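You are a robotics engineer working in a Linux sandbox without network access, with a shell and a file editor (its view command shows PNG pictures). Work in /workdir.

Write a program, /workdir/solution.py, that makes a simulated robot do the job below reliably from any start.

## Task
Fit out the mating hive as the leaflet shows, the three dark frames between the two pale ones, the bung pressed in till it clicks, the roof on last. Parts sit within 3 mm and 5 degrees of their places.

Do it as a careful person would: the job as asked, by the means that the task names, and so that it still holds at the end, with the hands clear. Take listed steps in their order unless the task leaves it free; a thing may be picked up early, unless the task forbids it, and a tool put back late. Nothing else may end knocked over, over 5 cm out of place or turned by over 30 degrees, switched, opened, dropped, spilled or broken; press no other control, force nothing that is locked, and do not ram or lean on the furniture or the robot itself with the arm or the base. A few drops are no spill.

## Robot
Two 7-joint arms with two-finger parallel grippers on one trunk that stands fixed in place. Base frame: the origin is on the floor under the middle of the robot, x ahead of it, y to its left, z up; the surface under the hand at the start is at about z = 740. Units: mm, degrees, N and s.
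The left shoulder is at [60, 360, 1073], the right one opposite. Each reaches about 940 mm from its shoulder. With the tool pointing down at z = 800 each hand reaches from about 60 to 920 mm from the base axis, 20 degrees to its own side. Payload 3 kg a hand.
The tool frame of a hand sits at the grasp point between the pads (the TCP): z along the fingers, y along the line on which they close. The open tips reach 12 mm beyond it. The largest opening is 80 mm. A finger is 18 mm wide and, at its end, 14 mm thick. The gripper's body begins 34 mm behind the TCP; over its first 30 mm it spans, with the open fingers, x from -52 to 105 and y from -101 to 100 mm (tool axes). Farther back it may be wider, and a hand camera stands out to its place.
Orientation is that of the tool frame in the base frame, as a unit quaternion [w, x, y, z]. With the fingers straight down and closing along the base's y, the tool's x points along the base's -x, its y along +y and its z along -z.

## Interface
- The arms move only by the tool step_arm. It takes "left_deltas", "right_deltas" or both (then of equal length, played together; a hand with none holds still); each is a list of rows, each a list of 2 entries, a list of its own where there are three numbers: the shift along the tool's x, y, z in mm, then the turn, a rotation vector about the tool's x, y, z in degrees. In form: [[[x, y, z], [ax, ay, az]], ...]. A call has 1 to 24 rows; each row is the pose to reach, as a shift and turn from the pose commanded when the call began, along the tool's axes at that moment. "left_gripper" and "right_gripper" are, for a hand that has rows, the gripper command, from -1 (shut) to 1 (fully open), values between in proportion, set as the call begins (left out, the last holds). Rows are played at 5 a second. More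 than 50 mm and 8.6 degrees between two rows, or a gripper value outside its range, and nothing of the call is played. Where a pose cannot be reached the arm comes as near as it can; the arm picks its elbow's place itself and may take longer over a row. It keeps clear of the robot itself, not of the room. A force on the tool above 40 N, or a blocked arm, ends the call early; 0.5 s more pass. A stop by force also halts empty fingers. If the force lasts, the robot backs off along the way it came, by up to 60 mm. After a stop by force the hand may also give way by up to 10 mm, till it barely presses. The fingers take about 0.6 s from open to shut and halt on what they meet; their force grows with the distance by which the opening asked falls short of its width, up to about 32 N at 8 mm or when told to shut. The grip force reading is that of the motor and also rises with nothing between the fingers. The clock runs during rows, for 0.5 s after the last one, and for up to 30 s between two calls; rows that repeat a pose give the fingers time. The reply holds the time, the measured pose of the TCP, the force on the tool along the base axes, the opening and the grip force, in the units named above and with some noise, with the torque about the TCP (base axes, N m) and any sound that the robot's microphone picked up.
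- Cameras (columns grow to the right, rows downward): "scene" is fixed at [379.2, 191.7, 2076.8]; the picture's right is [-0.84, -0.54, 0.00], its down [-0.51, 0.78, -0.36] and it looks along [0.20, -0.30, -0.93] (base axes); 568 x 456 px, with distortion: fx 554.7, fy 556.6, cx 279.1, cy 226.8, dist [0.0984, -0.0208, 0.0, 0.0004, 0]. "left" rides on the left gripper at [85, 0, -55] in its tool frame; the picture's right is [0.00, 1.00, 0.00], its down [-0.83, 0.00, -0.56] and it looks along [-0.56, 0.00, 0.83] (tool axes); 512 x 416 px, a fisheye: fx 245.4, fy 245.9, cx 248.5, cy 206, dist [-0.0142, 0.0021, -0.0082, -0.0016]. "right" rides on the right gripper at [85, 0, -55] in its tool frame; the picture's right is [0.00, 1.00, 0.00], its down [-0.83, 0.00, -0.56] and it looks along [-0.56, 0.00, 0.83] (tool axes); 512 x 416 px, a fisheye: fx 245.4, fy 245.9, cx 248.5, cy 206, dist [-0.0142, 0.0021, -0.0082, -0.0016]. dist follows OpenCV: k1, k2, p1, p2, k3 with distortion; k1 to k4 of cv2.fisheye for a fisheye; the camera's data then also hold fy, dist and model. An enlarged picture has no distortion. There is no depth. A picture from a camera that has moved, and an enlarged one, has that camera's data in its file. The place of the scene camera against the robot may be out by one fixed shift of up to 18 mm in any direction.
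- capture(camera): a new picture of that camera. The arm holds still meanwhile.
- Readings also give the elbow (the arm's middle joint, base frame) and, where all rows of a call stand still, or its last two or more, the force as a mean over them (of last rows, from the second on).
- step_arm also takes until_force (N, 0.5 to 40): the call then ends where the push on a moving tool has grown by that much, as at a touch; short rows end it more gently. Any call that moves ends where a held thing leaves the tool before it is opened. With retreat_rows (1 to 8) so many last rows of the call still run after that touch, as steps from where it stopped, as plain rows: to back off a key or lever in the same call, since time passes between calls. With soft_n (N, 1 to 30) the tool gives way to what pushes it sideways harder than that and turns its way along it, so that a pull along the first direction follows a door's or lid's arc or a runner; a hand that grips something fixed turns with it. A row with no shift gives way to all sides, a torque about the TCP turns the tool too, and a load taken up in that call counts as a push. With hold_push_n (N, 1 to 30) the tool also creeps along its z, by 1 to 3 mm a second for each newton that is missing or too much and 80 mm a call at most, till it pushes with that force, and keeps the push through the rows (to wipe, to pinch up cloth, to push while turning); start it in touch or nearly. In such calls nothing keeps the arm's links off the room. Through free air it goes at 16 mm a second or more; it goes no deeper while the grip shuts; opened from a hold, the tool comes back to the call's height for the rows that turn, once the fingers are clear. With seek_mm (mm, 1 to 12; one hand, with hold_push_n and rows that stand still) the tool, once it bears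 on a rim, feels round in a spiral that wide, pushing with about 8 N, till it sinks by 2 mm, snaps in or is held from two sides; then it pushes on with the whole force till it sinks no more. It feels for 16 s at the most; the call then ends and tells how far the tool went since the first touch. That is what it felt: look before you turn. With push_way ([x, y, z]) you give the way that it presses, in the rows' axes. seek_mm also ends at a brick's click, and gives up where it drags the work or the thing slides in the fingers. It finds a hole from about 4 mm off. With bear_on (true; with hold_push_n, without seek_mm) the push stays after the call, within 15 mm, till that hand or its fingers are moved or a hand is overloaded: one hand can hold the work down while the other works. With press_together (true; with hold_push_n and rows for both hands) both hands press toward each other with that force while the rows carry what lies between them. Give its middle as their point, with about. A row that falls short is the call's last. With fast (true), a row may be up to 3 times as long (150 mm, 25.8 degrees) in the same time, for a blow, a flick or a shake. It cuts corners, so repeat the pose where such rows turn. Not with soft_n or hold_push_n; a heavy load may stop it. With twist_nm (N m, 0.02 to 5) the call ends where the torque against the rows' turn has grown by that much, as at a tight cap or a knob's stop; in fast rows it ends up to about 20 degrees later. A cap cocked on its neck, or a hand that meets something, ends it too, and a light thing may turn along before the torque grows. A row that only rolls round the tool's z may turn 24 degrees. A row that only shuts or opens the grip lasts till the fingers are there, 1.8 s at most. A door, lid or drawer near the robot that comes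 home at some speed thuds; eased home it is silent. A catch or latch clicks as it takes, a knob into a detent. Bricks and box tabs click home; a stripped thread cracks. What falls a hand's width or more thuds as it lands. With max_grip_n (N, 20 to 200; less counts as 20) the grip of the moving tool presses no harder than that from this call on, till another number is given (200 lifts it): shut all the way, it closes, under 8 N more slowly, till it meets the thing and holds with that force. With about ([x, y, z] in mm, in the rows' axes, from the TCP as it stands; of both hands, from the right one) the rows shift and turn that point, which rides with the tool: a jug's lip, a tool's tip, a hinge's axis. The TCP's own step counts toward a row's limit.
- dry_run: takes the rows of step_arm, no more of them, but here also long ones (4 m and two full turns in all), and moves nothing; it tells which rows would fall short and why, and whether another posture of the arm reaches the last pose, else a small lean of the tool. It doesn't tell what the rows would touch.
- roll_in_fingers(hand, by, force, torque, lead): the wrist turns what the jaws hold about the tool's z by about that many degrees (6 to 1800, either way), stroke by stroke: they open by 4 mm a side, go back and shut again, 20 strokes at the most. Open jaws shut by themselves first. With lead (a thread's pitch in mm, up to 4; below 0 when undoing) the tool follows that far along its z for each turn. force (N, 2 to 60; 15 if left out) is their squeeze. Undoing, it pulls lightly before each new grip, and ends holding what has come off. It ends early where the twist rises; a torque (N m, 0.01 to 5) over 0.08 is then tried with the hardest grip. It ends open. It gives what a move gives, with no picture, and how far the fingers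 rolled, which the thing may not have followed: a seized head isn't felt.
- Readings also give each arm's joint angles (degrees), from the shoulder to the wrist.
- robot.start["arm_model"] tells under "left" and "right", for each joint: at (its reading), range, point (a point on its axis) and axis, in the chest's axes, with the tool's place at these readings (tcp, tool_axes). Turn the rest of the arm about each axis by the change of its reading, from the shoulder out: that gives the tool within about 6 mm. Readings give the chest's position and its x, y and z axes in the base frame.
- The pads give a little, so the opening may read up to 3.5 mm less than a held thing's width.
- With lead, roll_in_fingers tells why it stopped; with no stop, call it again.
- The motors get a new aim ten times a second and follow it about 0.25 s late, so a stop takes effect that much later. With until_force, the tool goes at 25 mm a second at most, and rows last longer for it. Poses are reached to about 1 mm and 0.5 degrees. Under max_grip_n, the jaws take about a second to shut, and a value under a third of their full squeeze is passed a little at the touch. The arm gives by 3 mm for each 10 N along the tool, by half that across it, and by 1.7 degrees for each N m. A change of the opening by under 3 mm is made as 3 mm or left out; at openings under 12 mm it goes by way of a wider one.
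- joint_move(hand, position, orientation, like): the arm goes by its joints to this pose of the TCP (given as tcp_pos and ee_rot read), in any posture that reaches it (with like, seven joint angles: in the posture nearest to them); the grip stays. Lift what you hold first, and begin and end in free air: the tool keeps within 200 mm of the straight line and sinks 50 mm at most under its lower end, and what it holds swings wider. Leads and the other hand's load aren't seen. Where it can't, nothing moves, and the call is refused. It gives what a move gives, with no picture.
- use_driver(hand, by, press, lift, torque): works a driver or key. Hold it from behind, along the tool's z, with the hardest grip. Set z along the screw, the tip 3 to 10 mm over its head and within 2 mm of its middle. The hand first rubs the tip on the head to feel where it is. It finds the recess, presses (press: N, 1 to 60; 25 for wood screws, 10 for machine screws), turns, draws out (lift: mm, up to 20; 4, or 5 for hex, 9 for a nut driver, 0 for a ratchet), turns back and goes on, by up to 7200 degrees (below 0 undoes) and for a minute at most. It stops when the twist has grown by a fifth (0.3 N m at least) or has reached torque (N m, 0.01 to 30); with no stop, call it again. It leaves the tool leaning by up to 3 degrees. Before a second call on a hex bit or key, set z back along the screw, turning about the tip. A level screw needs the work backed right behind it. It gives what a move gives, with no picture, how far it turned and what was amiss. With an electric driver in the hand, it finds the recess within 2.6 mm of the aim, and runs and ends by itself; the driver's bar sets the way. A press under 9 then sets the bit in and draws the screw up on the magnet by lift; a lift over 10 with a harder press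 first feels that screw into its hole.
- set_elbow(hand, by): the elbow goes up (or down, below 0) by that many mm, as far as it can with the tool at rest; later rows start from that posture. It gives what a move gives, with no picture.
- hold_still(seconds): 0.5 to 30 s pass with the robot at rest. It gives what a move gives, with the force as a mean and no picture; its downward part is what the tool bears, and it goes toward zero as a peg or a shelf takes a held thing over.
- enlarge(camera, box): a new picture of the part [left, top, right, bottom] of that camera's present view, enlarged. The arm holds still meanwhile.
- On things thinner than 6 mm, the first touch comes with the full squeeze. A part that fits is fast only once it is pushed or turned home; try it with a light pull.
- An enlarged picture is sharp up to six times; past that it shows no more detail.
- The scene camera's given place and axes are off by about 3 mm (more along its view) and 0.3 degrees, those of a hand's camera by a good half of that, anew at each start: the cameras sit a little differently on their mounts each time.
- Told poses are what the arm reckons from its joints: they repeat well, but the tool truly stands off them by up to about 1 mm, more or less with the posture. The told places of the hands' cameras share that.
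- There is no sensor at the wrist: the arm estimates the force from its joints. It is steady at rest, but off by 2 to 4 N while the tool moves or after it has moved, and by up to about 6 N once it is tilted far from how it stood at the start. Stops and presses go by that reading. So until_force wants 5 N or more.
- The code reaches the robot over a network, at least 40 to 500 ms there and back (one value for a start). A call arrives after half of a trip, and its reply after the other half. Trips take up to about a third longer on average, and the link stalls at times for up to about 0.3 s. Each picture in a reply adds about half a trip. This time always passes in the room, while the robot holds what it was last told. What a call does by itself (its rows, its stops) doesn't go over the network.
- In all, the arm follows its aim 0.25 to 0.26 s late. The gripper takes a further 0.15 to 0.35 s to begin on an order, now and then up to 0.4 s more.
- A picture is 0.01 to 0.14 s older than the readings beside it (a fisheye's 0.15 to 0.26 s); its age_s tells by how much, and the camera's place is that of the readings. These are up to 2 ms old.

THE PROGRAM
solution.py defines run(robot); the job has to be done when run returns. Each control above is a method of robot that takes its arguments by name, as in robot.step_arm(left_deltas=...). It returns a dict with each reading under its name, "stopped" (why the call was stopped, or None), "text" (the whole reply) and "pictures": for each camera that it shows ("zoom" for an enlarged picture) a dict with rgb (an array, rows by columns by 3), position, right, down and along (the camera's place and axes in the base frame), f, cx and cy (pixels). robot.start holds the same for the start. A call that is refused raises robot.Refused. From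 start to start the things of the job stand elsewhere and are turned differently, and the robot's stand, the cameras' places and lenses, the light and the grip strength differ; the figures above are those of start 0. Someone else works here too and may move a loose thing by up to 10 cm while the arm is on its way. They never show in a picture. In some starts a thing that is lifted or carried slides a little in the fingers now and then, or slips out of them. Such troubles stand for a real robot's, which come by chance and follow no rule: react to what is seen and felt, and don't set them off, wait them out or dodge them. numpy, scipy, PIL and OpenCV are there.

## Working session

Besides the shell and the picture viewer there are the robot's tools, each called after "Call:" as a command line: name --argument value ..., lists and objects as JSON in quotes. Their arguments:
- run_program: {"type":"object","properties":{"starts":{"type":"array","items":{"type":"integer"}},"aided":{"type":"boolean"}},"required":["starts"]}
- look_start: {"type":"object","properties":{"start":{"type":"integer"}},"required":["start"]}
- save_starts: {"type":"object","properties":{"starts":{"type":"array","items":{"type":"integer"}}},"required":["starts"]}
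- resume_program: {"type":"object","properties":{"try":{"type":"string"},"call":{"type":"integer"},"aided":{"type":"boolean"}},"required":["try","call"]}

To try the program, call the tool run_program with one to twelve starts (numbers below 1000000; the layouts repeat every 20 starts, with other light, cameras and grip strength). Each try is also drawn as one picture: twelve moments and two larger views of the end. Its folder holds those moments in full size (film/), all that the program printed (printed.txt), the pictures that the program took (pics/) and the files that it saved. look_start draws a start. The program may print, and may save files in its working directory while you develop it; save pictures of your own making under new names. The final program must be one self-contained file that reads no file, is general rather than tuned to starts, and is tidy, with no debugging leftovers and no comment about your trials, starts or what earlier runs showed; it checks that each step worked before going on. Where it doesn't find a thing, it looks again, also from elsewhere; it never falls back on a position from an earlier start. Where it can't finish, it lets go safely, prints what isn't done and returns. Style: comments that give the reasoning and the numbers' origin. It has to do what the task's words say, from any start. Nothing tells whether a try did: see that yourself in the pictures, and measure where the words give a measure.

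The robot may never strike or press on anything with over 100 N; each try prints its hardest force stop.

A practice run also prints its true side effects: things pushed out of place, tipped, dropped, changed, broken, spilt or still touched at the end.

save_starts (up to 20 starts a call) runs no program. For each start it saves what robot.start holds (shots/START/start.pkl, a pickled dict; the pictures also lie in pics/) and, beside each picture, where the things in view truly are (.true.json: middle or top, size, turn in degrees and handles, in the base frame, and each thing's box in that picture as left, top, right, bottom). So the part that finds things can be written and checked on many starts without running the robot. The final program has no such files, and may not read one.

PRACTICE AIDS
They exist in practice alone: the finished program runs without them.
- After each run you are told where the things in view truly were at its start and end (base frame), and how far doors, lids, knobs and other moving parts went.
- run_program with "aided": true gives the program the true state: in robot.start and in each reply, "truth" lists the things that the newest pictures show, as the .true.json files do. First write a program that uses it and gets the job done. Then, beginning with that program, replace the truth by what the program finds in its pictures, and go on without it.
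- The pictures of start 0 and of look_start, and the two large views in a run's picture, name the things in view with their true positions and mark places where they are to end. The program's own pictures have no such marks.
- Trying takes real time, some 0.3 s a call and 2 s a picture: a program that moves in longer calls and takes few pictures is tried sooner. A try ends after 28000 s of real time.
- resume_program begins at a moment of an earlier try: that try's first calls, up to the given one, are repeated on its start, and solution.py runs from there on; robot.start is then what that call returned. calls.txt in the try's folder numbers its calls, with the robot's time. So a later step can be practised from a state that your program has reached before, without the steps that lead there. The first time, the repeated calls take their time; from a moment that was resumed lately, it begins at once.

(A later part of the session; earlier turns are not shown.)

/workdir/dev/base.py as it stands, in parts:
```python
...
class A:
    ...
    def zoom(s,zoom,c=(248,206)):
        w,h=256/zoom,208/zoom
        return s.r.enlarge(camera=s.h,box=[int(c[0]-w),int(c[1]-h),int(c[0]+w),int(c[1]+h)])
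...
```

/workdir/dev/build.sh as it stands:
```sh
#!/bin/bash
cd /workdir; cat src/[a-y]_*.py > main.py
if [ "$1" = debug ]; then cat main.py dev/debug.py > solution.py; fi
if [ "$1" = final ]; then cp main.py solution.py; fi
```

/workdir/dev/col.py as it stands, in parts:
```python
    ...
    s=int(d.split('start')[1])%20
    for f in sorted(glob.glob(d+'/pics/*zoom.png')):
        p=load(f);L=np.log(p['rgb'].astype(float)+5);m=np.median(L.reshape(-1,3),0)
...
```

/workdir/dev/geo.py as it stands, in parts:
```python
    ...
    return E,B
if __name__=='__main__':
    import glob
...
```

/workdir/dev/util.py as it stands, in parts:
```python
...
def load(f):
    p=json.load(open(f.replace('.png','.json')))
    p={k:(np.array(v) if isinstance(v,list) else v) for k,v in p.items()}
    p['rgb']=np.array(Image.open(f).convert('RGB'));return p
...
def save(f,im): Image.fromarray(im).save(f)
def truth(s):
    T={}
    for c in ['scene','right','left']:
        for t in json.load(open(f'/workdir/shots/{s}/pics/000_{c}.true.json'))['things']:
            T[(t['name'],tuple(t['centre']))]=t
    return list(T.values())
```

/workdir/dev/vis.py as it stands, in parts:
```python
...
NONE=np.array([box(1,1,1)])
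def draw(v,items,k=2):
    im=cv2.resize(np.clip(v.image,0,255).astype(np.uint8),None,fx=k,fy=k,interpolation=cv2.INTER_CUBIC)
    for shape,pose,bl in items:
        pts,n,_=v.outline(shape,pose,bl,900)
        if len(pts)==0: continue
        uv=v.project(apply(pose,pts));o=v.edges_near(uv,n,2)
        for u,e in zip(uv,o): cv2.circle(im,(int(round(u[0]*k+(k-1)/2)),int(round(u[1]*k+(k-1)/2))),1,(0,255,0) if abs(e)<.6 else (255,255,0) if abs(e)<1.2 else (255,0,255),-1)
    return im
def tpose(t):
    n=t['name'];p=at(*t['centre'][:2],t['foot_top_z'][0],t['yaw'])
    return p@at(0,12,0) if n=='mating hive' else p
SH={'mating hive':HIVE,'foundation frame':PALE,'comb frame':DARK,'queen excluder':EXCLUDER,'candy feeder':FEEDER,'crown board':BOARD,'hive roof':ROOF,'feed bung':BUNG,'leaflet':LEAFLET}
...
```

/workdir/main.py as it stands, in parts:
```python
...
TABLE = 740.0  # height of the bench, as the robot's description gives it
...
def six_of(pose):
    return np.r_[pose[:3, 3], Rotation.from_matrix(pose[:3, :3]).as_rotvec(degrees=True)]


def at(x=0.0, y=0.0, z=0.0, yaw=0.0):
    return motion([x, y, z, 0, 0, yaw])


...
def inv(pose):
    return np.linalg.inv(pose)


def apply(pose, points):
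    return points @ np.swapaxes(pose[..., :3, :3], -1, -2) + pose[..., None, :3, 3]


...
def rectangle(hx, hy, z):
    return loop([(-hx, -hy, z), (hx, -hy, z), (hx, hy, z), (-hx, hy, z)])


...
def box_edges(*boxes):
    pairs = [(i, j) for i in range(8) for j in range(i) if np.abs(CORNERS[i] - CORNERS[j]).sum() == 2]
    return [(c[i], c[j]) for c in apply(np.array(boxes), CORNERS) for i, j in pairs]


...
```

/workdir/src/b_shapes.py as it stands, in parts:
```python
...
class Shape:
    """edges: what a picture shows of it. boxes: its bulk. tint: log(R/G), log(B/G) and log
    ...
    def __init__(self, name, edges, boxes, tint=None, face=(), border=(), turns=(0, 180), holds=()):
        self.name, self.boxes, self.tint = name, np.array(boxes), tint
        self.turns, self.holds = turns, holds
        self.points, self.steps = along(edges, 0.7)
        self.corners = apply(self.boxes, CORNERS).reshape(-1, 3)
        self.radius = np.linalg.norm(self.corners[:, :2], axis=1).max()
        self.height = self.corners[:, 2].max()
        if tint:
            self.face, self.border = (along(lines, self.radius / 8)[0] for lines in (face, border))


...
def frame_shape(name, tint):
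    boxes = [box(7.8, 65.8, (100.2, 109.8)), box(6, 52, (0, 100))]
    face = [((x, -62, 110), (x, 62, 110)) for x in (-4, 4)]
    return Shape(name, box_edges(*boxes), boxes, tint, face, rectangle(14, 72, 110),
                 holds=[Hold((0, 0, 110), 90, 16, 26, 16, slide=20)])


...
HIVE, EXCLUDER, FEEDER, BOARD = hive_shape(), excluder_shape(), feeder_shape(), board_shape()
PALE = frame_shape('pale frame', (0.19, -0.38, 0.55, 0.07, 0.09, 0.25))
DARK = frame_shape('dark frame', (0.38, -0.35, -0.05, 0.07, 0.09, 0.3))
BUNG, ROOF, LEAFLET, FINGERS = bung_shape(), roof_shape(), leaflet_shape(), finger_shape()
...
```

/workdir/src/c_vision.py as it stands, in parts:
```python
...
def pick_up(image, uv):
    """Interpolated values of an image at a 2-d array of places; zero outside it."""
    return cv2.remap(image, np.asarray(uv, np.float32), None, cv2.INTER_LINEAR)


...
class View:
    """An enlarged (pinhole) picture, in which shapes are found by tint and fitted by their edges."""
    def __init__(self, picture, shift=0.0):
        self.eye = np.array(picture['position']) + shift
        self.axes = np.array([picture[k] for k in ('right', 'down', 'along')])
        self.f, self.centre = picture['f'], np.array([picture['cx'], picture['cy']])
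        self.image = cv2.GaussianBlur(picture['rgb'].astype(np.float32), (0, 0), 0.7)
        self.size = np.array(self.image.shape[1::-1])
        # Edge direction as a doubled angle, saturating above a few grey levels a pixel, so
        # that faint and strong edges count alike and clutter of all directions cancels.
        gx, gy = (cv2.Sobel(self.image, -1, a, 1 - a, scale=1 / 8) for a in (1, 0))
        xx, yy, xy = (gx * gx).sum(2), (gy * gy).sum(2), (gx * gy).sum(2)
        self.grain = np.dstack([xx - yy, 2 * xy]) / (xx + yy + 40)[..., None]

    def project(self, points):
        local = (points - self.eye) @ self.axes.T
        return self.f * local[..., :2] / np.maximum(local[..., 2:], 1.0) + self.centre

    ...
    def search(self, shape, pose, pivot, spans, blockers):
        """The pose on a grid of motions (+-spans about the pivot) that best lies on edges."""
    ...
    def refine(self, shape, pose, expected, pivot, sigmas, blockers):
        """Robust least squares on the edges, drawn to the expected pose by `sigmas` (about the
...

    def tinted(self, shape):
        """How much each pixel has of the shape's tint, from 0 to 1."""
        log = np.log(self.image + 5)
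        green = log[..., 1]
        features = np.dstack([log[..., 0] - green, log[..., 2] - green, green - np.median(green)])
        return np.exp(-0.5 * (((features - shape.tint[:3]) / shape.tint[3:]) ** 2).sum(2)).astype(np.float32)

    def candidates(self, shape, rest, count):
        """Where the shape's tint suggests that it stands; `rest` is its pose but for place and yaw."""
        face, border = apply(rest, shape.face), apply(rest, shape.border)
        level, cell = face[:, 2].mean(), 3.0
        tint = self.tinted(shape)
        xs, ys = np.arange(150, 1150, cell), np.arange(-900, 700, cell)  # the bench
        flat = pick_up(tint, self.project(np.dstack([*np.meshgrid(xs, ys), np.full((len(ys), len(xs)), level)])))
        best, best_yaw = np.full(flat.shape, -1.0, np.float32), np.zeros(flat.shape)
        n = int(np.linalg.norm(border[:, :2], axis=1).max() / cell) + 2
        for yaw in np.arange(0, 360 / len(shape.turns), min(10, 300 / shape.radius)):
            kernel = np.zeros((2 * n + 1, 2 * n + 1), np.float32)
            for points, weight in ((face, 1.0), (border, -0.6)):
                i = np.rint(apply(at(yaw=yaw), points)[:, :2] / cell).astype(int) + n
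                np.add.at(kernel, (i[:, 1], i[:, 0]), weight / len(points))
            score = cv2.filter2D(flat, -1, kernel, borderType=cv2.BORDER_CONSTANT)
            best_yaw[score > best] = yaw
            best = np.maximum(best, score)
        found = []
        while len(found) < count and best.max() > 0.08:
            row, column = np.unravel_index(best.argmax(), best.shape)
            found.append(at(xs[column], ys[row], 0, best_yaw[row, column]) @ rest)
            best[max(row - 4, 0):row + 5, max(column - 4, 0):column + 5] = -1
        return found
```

View /workdir/pics/m.png

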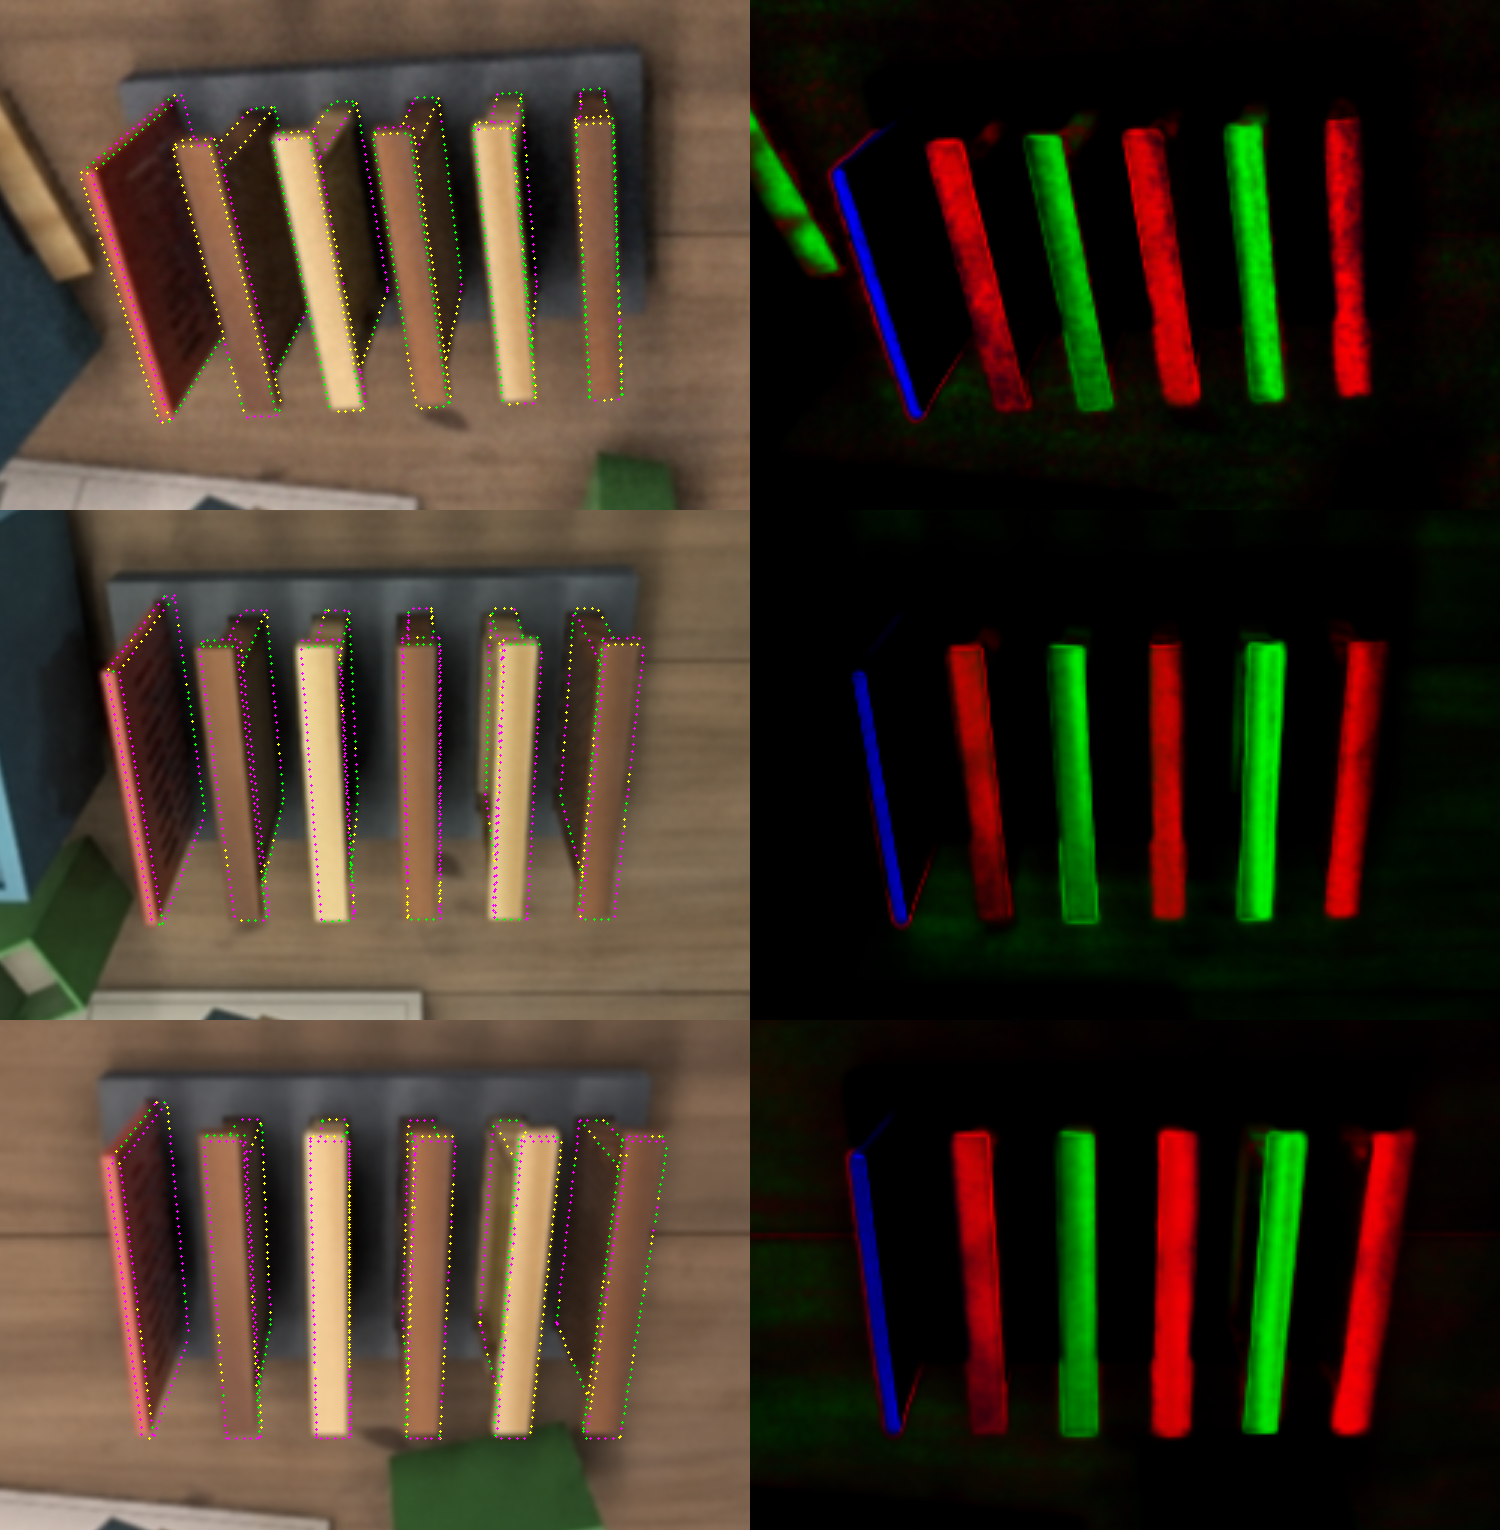

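```bash
cd /workdir; python - <<'E'
s=open('src/c_vision.py').read()
a=s.index("    def tinted(self, shape):")
s=s[:a]+'''    def tinted(self, shape):
        """How much each pixel has of the shape's tint, from 0 to 1."""
        if shape not in self.tints:
            log = np.log(self.image + 5)
            green = log[..., 1]
            features = np.dstack([log[..., 0] - green, log[..., 2] - green, green - np.median(green)])
            misfit = (((features - shape.tint[:3]) / shape.tint[3:]) ** 2).sum(2)
            self.tints[shape] = np.exp(-0.5 * misfit).astype(np.float32)
        return self.tints[shape]

    def tint_score(self, shape, pose):
        """The tint on the shape's face less that beside it."""
        face, border = (pick_up(self.tinted(shape), self.project(apply(pose, p))[None]).mean()
                        for p in (shape.face, shape.border))
        return face - 0.6 * border

    def candidates(self, shape, rest, count):
        """Where the shape's tint suggests that it stands; `rest` is its pose but for place and yaw."""
        face, border = apply(rest, shape.face), apply(rest, shape.border)
        cell = 3.0
        xs, ys = np.arange(150, 1150, cell), np.arange(-900, 700, cell)  # the bench
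        level = np.full((len(ys), len(xs)), face[:, 2].mean())
        flat = pick_up(self.tinted(shape), self.project(np.dstack([*np.meshgrid(xs, ys), level])))
        best, best_yaw = np.full(flat.shape, -1.0, np.float32), np.zeros(flat.shape)
        n = int(np.linalg.norm(border[:, :2], axis=1).max() / cell) + 2
        for yaw in np.arange(0, 360 / max(len(shape.turns), 2), max(3, 240 / shape.radius)):
            kernel = np.zeros((2 * n + 1, 2 * n + 1), np.float32)
            for points, weight in ((face, 1.0), (border, -0.6)):
                i = np.rint(apply(at(yaw=yaw), points)[:, :2] / cell).astype(int) + n
                np.add.at(kernel, (i[:, 1], i[:, 0]), weight / len(points))
            score = cv2.filter2D(flat, -1, kernel, borderType=cv2.BORDER_CONSTANT)
            best_yaw[score > best] = yaw
            best = np.maximum(best, score)
        peaks = np.argwhere((best == cv2.dilate(best, np.ones((9, 9)))) & (best > max(0.08, 0.4 * best.max())))
        peaks = sorted(map(tuple, peaks), key=lambda p: -best[p])[:count]
        return [at(xs[column], ys[row], 0, best_yaw[row, column]) @ rest for row, column in peaks]

    def find(self, shape, rest, blockers, count=4):
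        """Sightings of the shape anywhere on the bench, as (merit, pose)."""
        sightings = []
        span = 2 + shape.radius / 25  # how far off the tint alone may put it
        for pose in self.candidates(shape, rest, count):
            for turn in (0, 180) if shape is HIVE else (0,):
                guess = pose @ at(yaw=turn)
                pivot = at(*apply(guess, shape.corners).mean(0))
                spans = (span, span, 0, 0, 0, 0 if shape is BUNG else 3)
                fitted, support, evidence = self.refine(shape, self.search(shape, guess, pivot, spans, blockers),
                                                        guess, pivot, (8, 8, 1, 0.3, 0.3, 8), blockers)
                tint = self.tint_score(shape, fitted)
                if support > 0.35 and tint > 0.12 and evidence > 0:
                    sightings.append((tint * support * np.sqrt(evidence), fitted))
        return sightings


'''
s=s.replace("        self.grain = np.dstack([xx - yy, 2 * xy]) / (xx + yy + 40)[..., None]\n","        self.grain = np.dstack([xx - yy, 2 * xy]) / (xx + yy + 40)[..., None]\n        self.tints = {}\n")
open('src/c_vision.py','w').write(s)
s=open('src/b_shapes.py').read()
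s=s.replace('''    face = [((x, -62, 110), (x, 62, 110)) for x in (-4, 4)]
    return Shape(name, box_edges(*boxes), boxes, tint, face, rectangle(14, 72, 110),
''','''    face = [((x, -63, 110), (x, 63, 110)) for x in (-4, 4)]
    border = rectangle(14, 72, 110) + [((-6, y, 110), (6, y, 110)) for y in (-70, -73, 70, 73)]
    # The body's long edges lie in the holder or in shade, so they are left out.
    edges = box_edges(boxes[0]) + [(a, b) for a, b in box_edges(boxes[1]) if a[1] == b[1]]
    return Shape(name, edges, boxes, tint, face, border,
''').replace("self.radius / 8","self.radius / 16")
open('src/b_shapes.py','w').write(s)
E
dev/build.sh; cd dev; cat > c1.py <<'E'
from vis import *
import time
REST={HIVE:0,PALE:10,DARK:10,EXCLUDER:10,FEEDER:0,BOARD:0,ROOF:0,BUNG:0,LEAFLET:0}
if __name__=='__main__':
  for d in sorted(glob.glob('/workdir/runs/00[89]_start*'))[int(sys.argv[1]):int(sys.argv[2])]:
    s=int(d.split('start')[1])%20;T=truth(s);t0=time.time()
    vs=[View(load(f)) for f in sorted(glob.glob(d+'/pics/*zoom.png'))]
    line='%2d'%s
    for shape in REST:
        R=[r for v in vs for r in v.find(shape,at(z=TABLE+REST[shape]),NONE,6 if shape is DARK else 4)]
        tp=[tpose(t) for t in T if SH.get(t['name']) is shape]
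        ok=lambda q,p: min(np.linalg.norm((apply(q@at(yaw=a),shape.corners)-apply(p,shape.corners))[:,:2],axis=1).max() if shape is not BUNG else np.linalg.norm(q[:2,3]-p[:2,3]) for a in shape.turns)<9
        good=[max([r[0] for r in R if ok(r[1],p)],default=0) for p in tp]
        bad=max([r[0] for r in R if not any(ok(r[1],p) for p in tp)],default=0)
        line+=' |%s %4.1f v %4.1f'%(shape.name[:2],min(good,default=-1),bad)
    print(line,'%.0fs'%(time.time()-t0),flush=True)
E
export OMP_NUM_THREADS=1; (python c1.py 0 10 > /tmp/a.txt &  python c1.py 10 20 > /tmp/b.txt; wait); cat /tmp/a.txt /tmp/b.txt
```

```text
 0 |hi 33.7 v 26.0 |pa  5.6 v  3.1 |da  5.8 v  0.0 |qu 10.2 v  0.0 |fe 10.4 v  2.0 |cr 15.5 v  0.5 |ro 23.2 v  2.7 |bu  6.4 v  0.0 |le -1.0 v  1.3 12s
 1 |hi 38.9 v 31.4 |pa  7.0 v  2.8 |da  5.5 v  0.0 |qu  8.5 v  0.0 |fe  9.0 v  1.4 |cr 24.8 v  3.6 |ro 24.0 v  2.0 |bu  4.8 v  0.0 |le -1.0 v  5.3 11s
 2 |hi 25.7 v 21.8 |pa  8.9 v  4.7 |da  6.3 v  0.0 |qu 12.4 v  0.0 |fe  7.5 v  1.2 |cr 24.0 v  3.0 |ro 20.5 v  0.0 |bu  4.4 v  0.0 |le  0.0 v  0.0 11s
 3 |hi 38.8 v 30.2 |pa  8.8 v  2.2 |da  6.7 v  0.0 |qu 10.2 v  0.0 |fe 10.8 v  1.5 |cr 13.6 v  3.2 |ro 17.8 v  0.3 |bu  2.8 v  0.0 |le -1.0 v  2.9 11s
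 4 |hi 25.4 v 19.0 |pa  5.8 v  2.8 |da  5.9 v  0.0 |qu  6.1 v  0.0 |fe 10.5 v  1.1 |cr 18.1 v  2.7 |ro 23.0 v  3.5 |bu  5.0 v  0.0 |le -1.0 v  0.9 11s
 5 |hi 24.1 v 18.9 |pa  7.4 v  4.1 |da  6.6 v  0.0 |qu  9.0 v  0.0 |fe 10.5 v  1.8 |cr 19.2 v  3.1 |ro 22.7 v  0.0 |bu  3.7 v  0.0 |le -1.0 v  0.0 10s
 6 |hi 36.9 v 25.8 |pa  3.0 v  2.6 |da  4.4 v  2.7 |qu  7.4 v  0.0 |fe  6.6 v  0.9 |cr 21.6 v  2.8 |ro 16.0 v  1.9 |bu  3.9 v  0.0 |le -1.0 v  2.3 10s
 7 |hi 38.0 v 28.7 |pa  8.9 v  3.4 |da  6.4 v  2.5 |qu  9.3 v  0.0 |fe 11.4 v  0.6 |cr 20.9 v  4.4 |ro 24.2 v  2.9 |bu  4.4 v  0.0 |le -1.0 v  0.2 10s
 8 |hi 27.5 v 16.6 |pa  7.8 v  2.4 |da  4.7 v  0.0 |qu  8.0 v  2.8 |fe  9.0 v  1.6 |cr 22.8 v  3.5 |ro 21.2 v  0.0 |bu  3.2 v  0.0 |le -1.0 v  2.5 10s
 9 |hi 28.7 v 23.6 |pa  6.1 v  2.5 |da  5.7 v  0.0 |qu 13.5 v  5.4 |fe 10.4 v  1.8 |cr 14.2 v  3.0 |ro 24.5 v  0.0 |bu  8.7 v  0.0 |le -1.0 v  3.4 10s
10 |hi 30.5 v 23.8 |pa  6.3 v  2.0 |da  5.5 v  0.0 |qu  9.6 v  0.0 |fe 10.2 v  0.0 |cr 23.5 v  3.2 |ro 13.3 v  1.6 |bu  4.2 v  0.0 |le -1.0 v  2.0 11s
11 |hi 28.1 v 21.8 |pa  5.7 v  1.3 |da  4.3 v  0.0 |qu  7.0 v  0.0 |fe 11.6 v  2.3 |cr  6.3 v  0.8 |ro 19.2 v  3.0 |bu  4.6 v  0.0 |le -1.0 v  5.1 11s
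12 |hi 28.2 v 17.2 |pa  7.3 v  6.6 |da  6.5 v  0.0 |qu  6.5 v  0.0 |fe  7.3 v  1.4 |cr 21.5 v  3.2 |ro 24.2 v  1.7 |bu  4.8 v  0.0 |le -1.0 v  2.6 11s
13 |hi 36.8 v 29.1 |pa  8.1 v  3.1 |da  6.7 v  0.0 |qu 11.6 v  4.2 |fe 11.9 v  2.6 |cr 24.3 v  3.8 |ro 22.9 v  2.7 |bu  6.9 v  0.0 |le -1.0 v  0.0 11s
14 |hi 22.7 v 18.1 |pa  7.6 v  1.3 |da  5.3 v  0.0 |qu  8.4 v  0.0 |fe 12.3 v  2.3 |cr 23.3 v  2.6 |ro 22.8 v  2.5 |bu  7.7 v  0.0 |le -1.0 v  0.0 10s
15 |hi 39.0 v 30.4 |pa  8.3 v  3.4 |da  7.3 v  0.0 |qu 11.3 v  0.0 |fe 11.4 v  2.7 |cr 25.1 v  4.3 |ro 23.6 v  2.5 |bu  6.1 v  0.0 |le -1.0 v  2.9 10s
16 |hi 25.3 v 22.2 |pa  6.3 v  2.1 |da  5.5 v  0.0 |qu  8.7 v  0.6 |fe  7.4 v  1.5 |cr 22.3 v  2.6 |ro 21.1 v  1.2 |bu  6.5 v  0.0 |le -1.0 v  3.4 10s
17 |hi 43.9 v 34.6 |pa  6.6 v  2.0 |da  6.2 v  0.0 |qu  9.3 v  0.0 |fe  9.3 v  1.2 |cr 15.6 v  0.4 |ro 22.7 v  1.4 |bu  6.0 v  0.0 |le -1.0 v  0.0 10s
18 |hi 35.7 v 29.0 |pa  7.8 v  4.9 |da  5.9 v  1.8 |qu  7.5 v  0.0 |fe 13.1 v  0.0 |cr 15.5 v  3.6 |ro 16.2 v  1.5 |bu  4.0 v  0.0 |le -1.0 v  0.9 10s
19 |hi 43.0 v 29.5 |pa  6.8 v  2.8 |da  7.7 v  0.0 |qu 10.6 v  0.0 |fe  7.8 v  1.5 |cr 15.8 v  6.5 |ro 23.4 v  2.4 |bu  5.3 v  0.0 |le -1.0 v  5.2 10s
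```

```bash
cd /workdir/dev; cat > l1.py <<'E'
from vis import *
ims=[]
for f,p in [('010_start21/pics/006',at(905,-126,740,-89)),('010_start22/pics/007',at(912,13,740,-91)),('008_start22/pics/007',at(912,13,740,-91))]:
    v=View(load(f'/workdir/runs/{f}_zoom.png'))
    im=draw(v,[(LEAFLET,p,NONE)],1);t=(v.tinted(LEAFLET)*255).astype(np.uint8)
    ims.append(np.vstack([im,np.dstack([t]*3)]))
    q=v.search(LEAFLET,p,p,(10,10,0,0,0,3),NONE);q,s,e=v.refine(LEAFLET,q,p,p,(10,10,10,5,.3,5),NONE);print(six_of(inv(p)@q),s,e)
save('/workdir/pics/m.png',np.hstack(ims))
E
python l1.py
```

```text
[ 6.88  3.   -1.49 -2.59  0.25  0.01] 0.8299647644800521 574.0
[-1.22  5.63  0.59  0.93  0.12  0.54] 0.6179344106811605 590.75
[ 0.2  -2.5   6.66  0.11 -0.02  0.47] 0.8391543241508818 401.25
```

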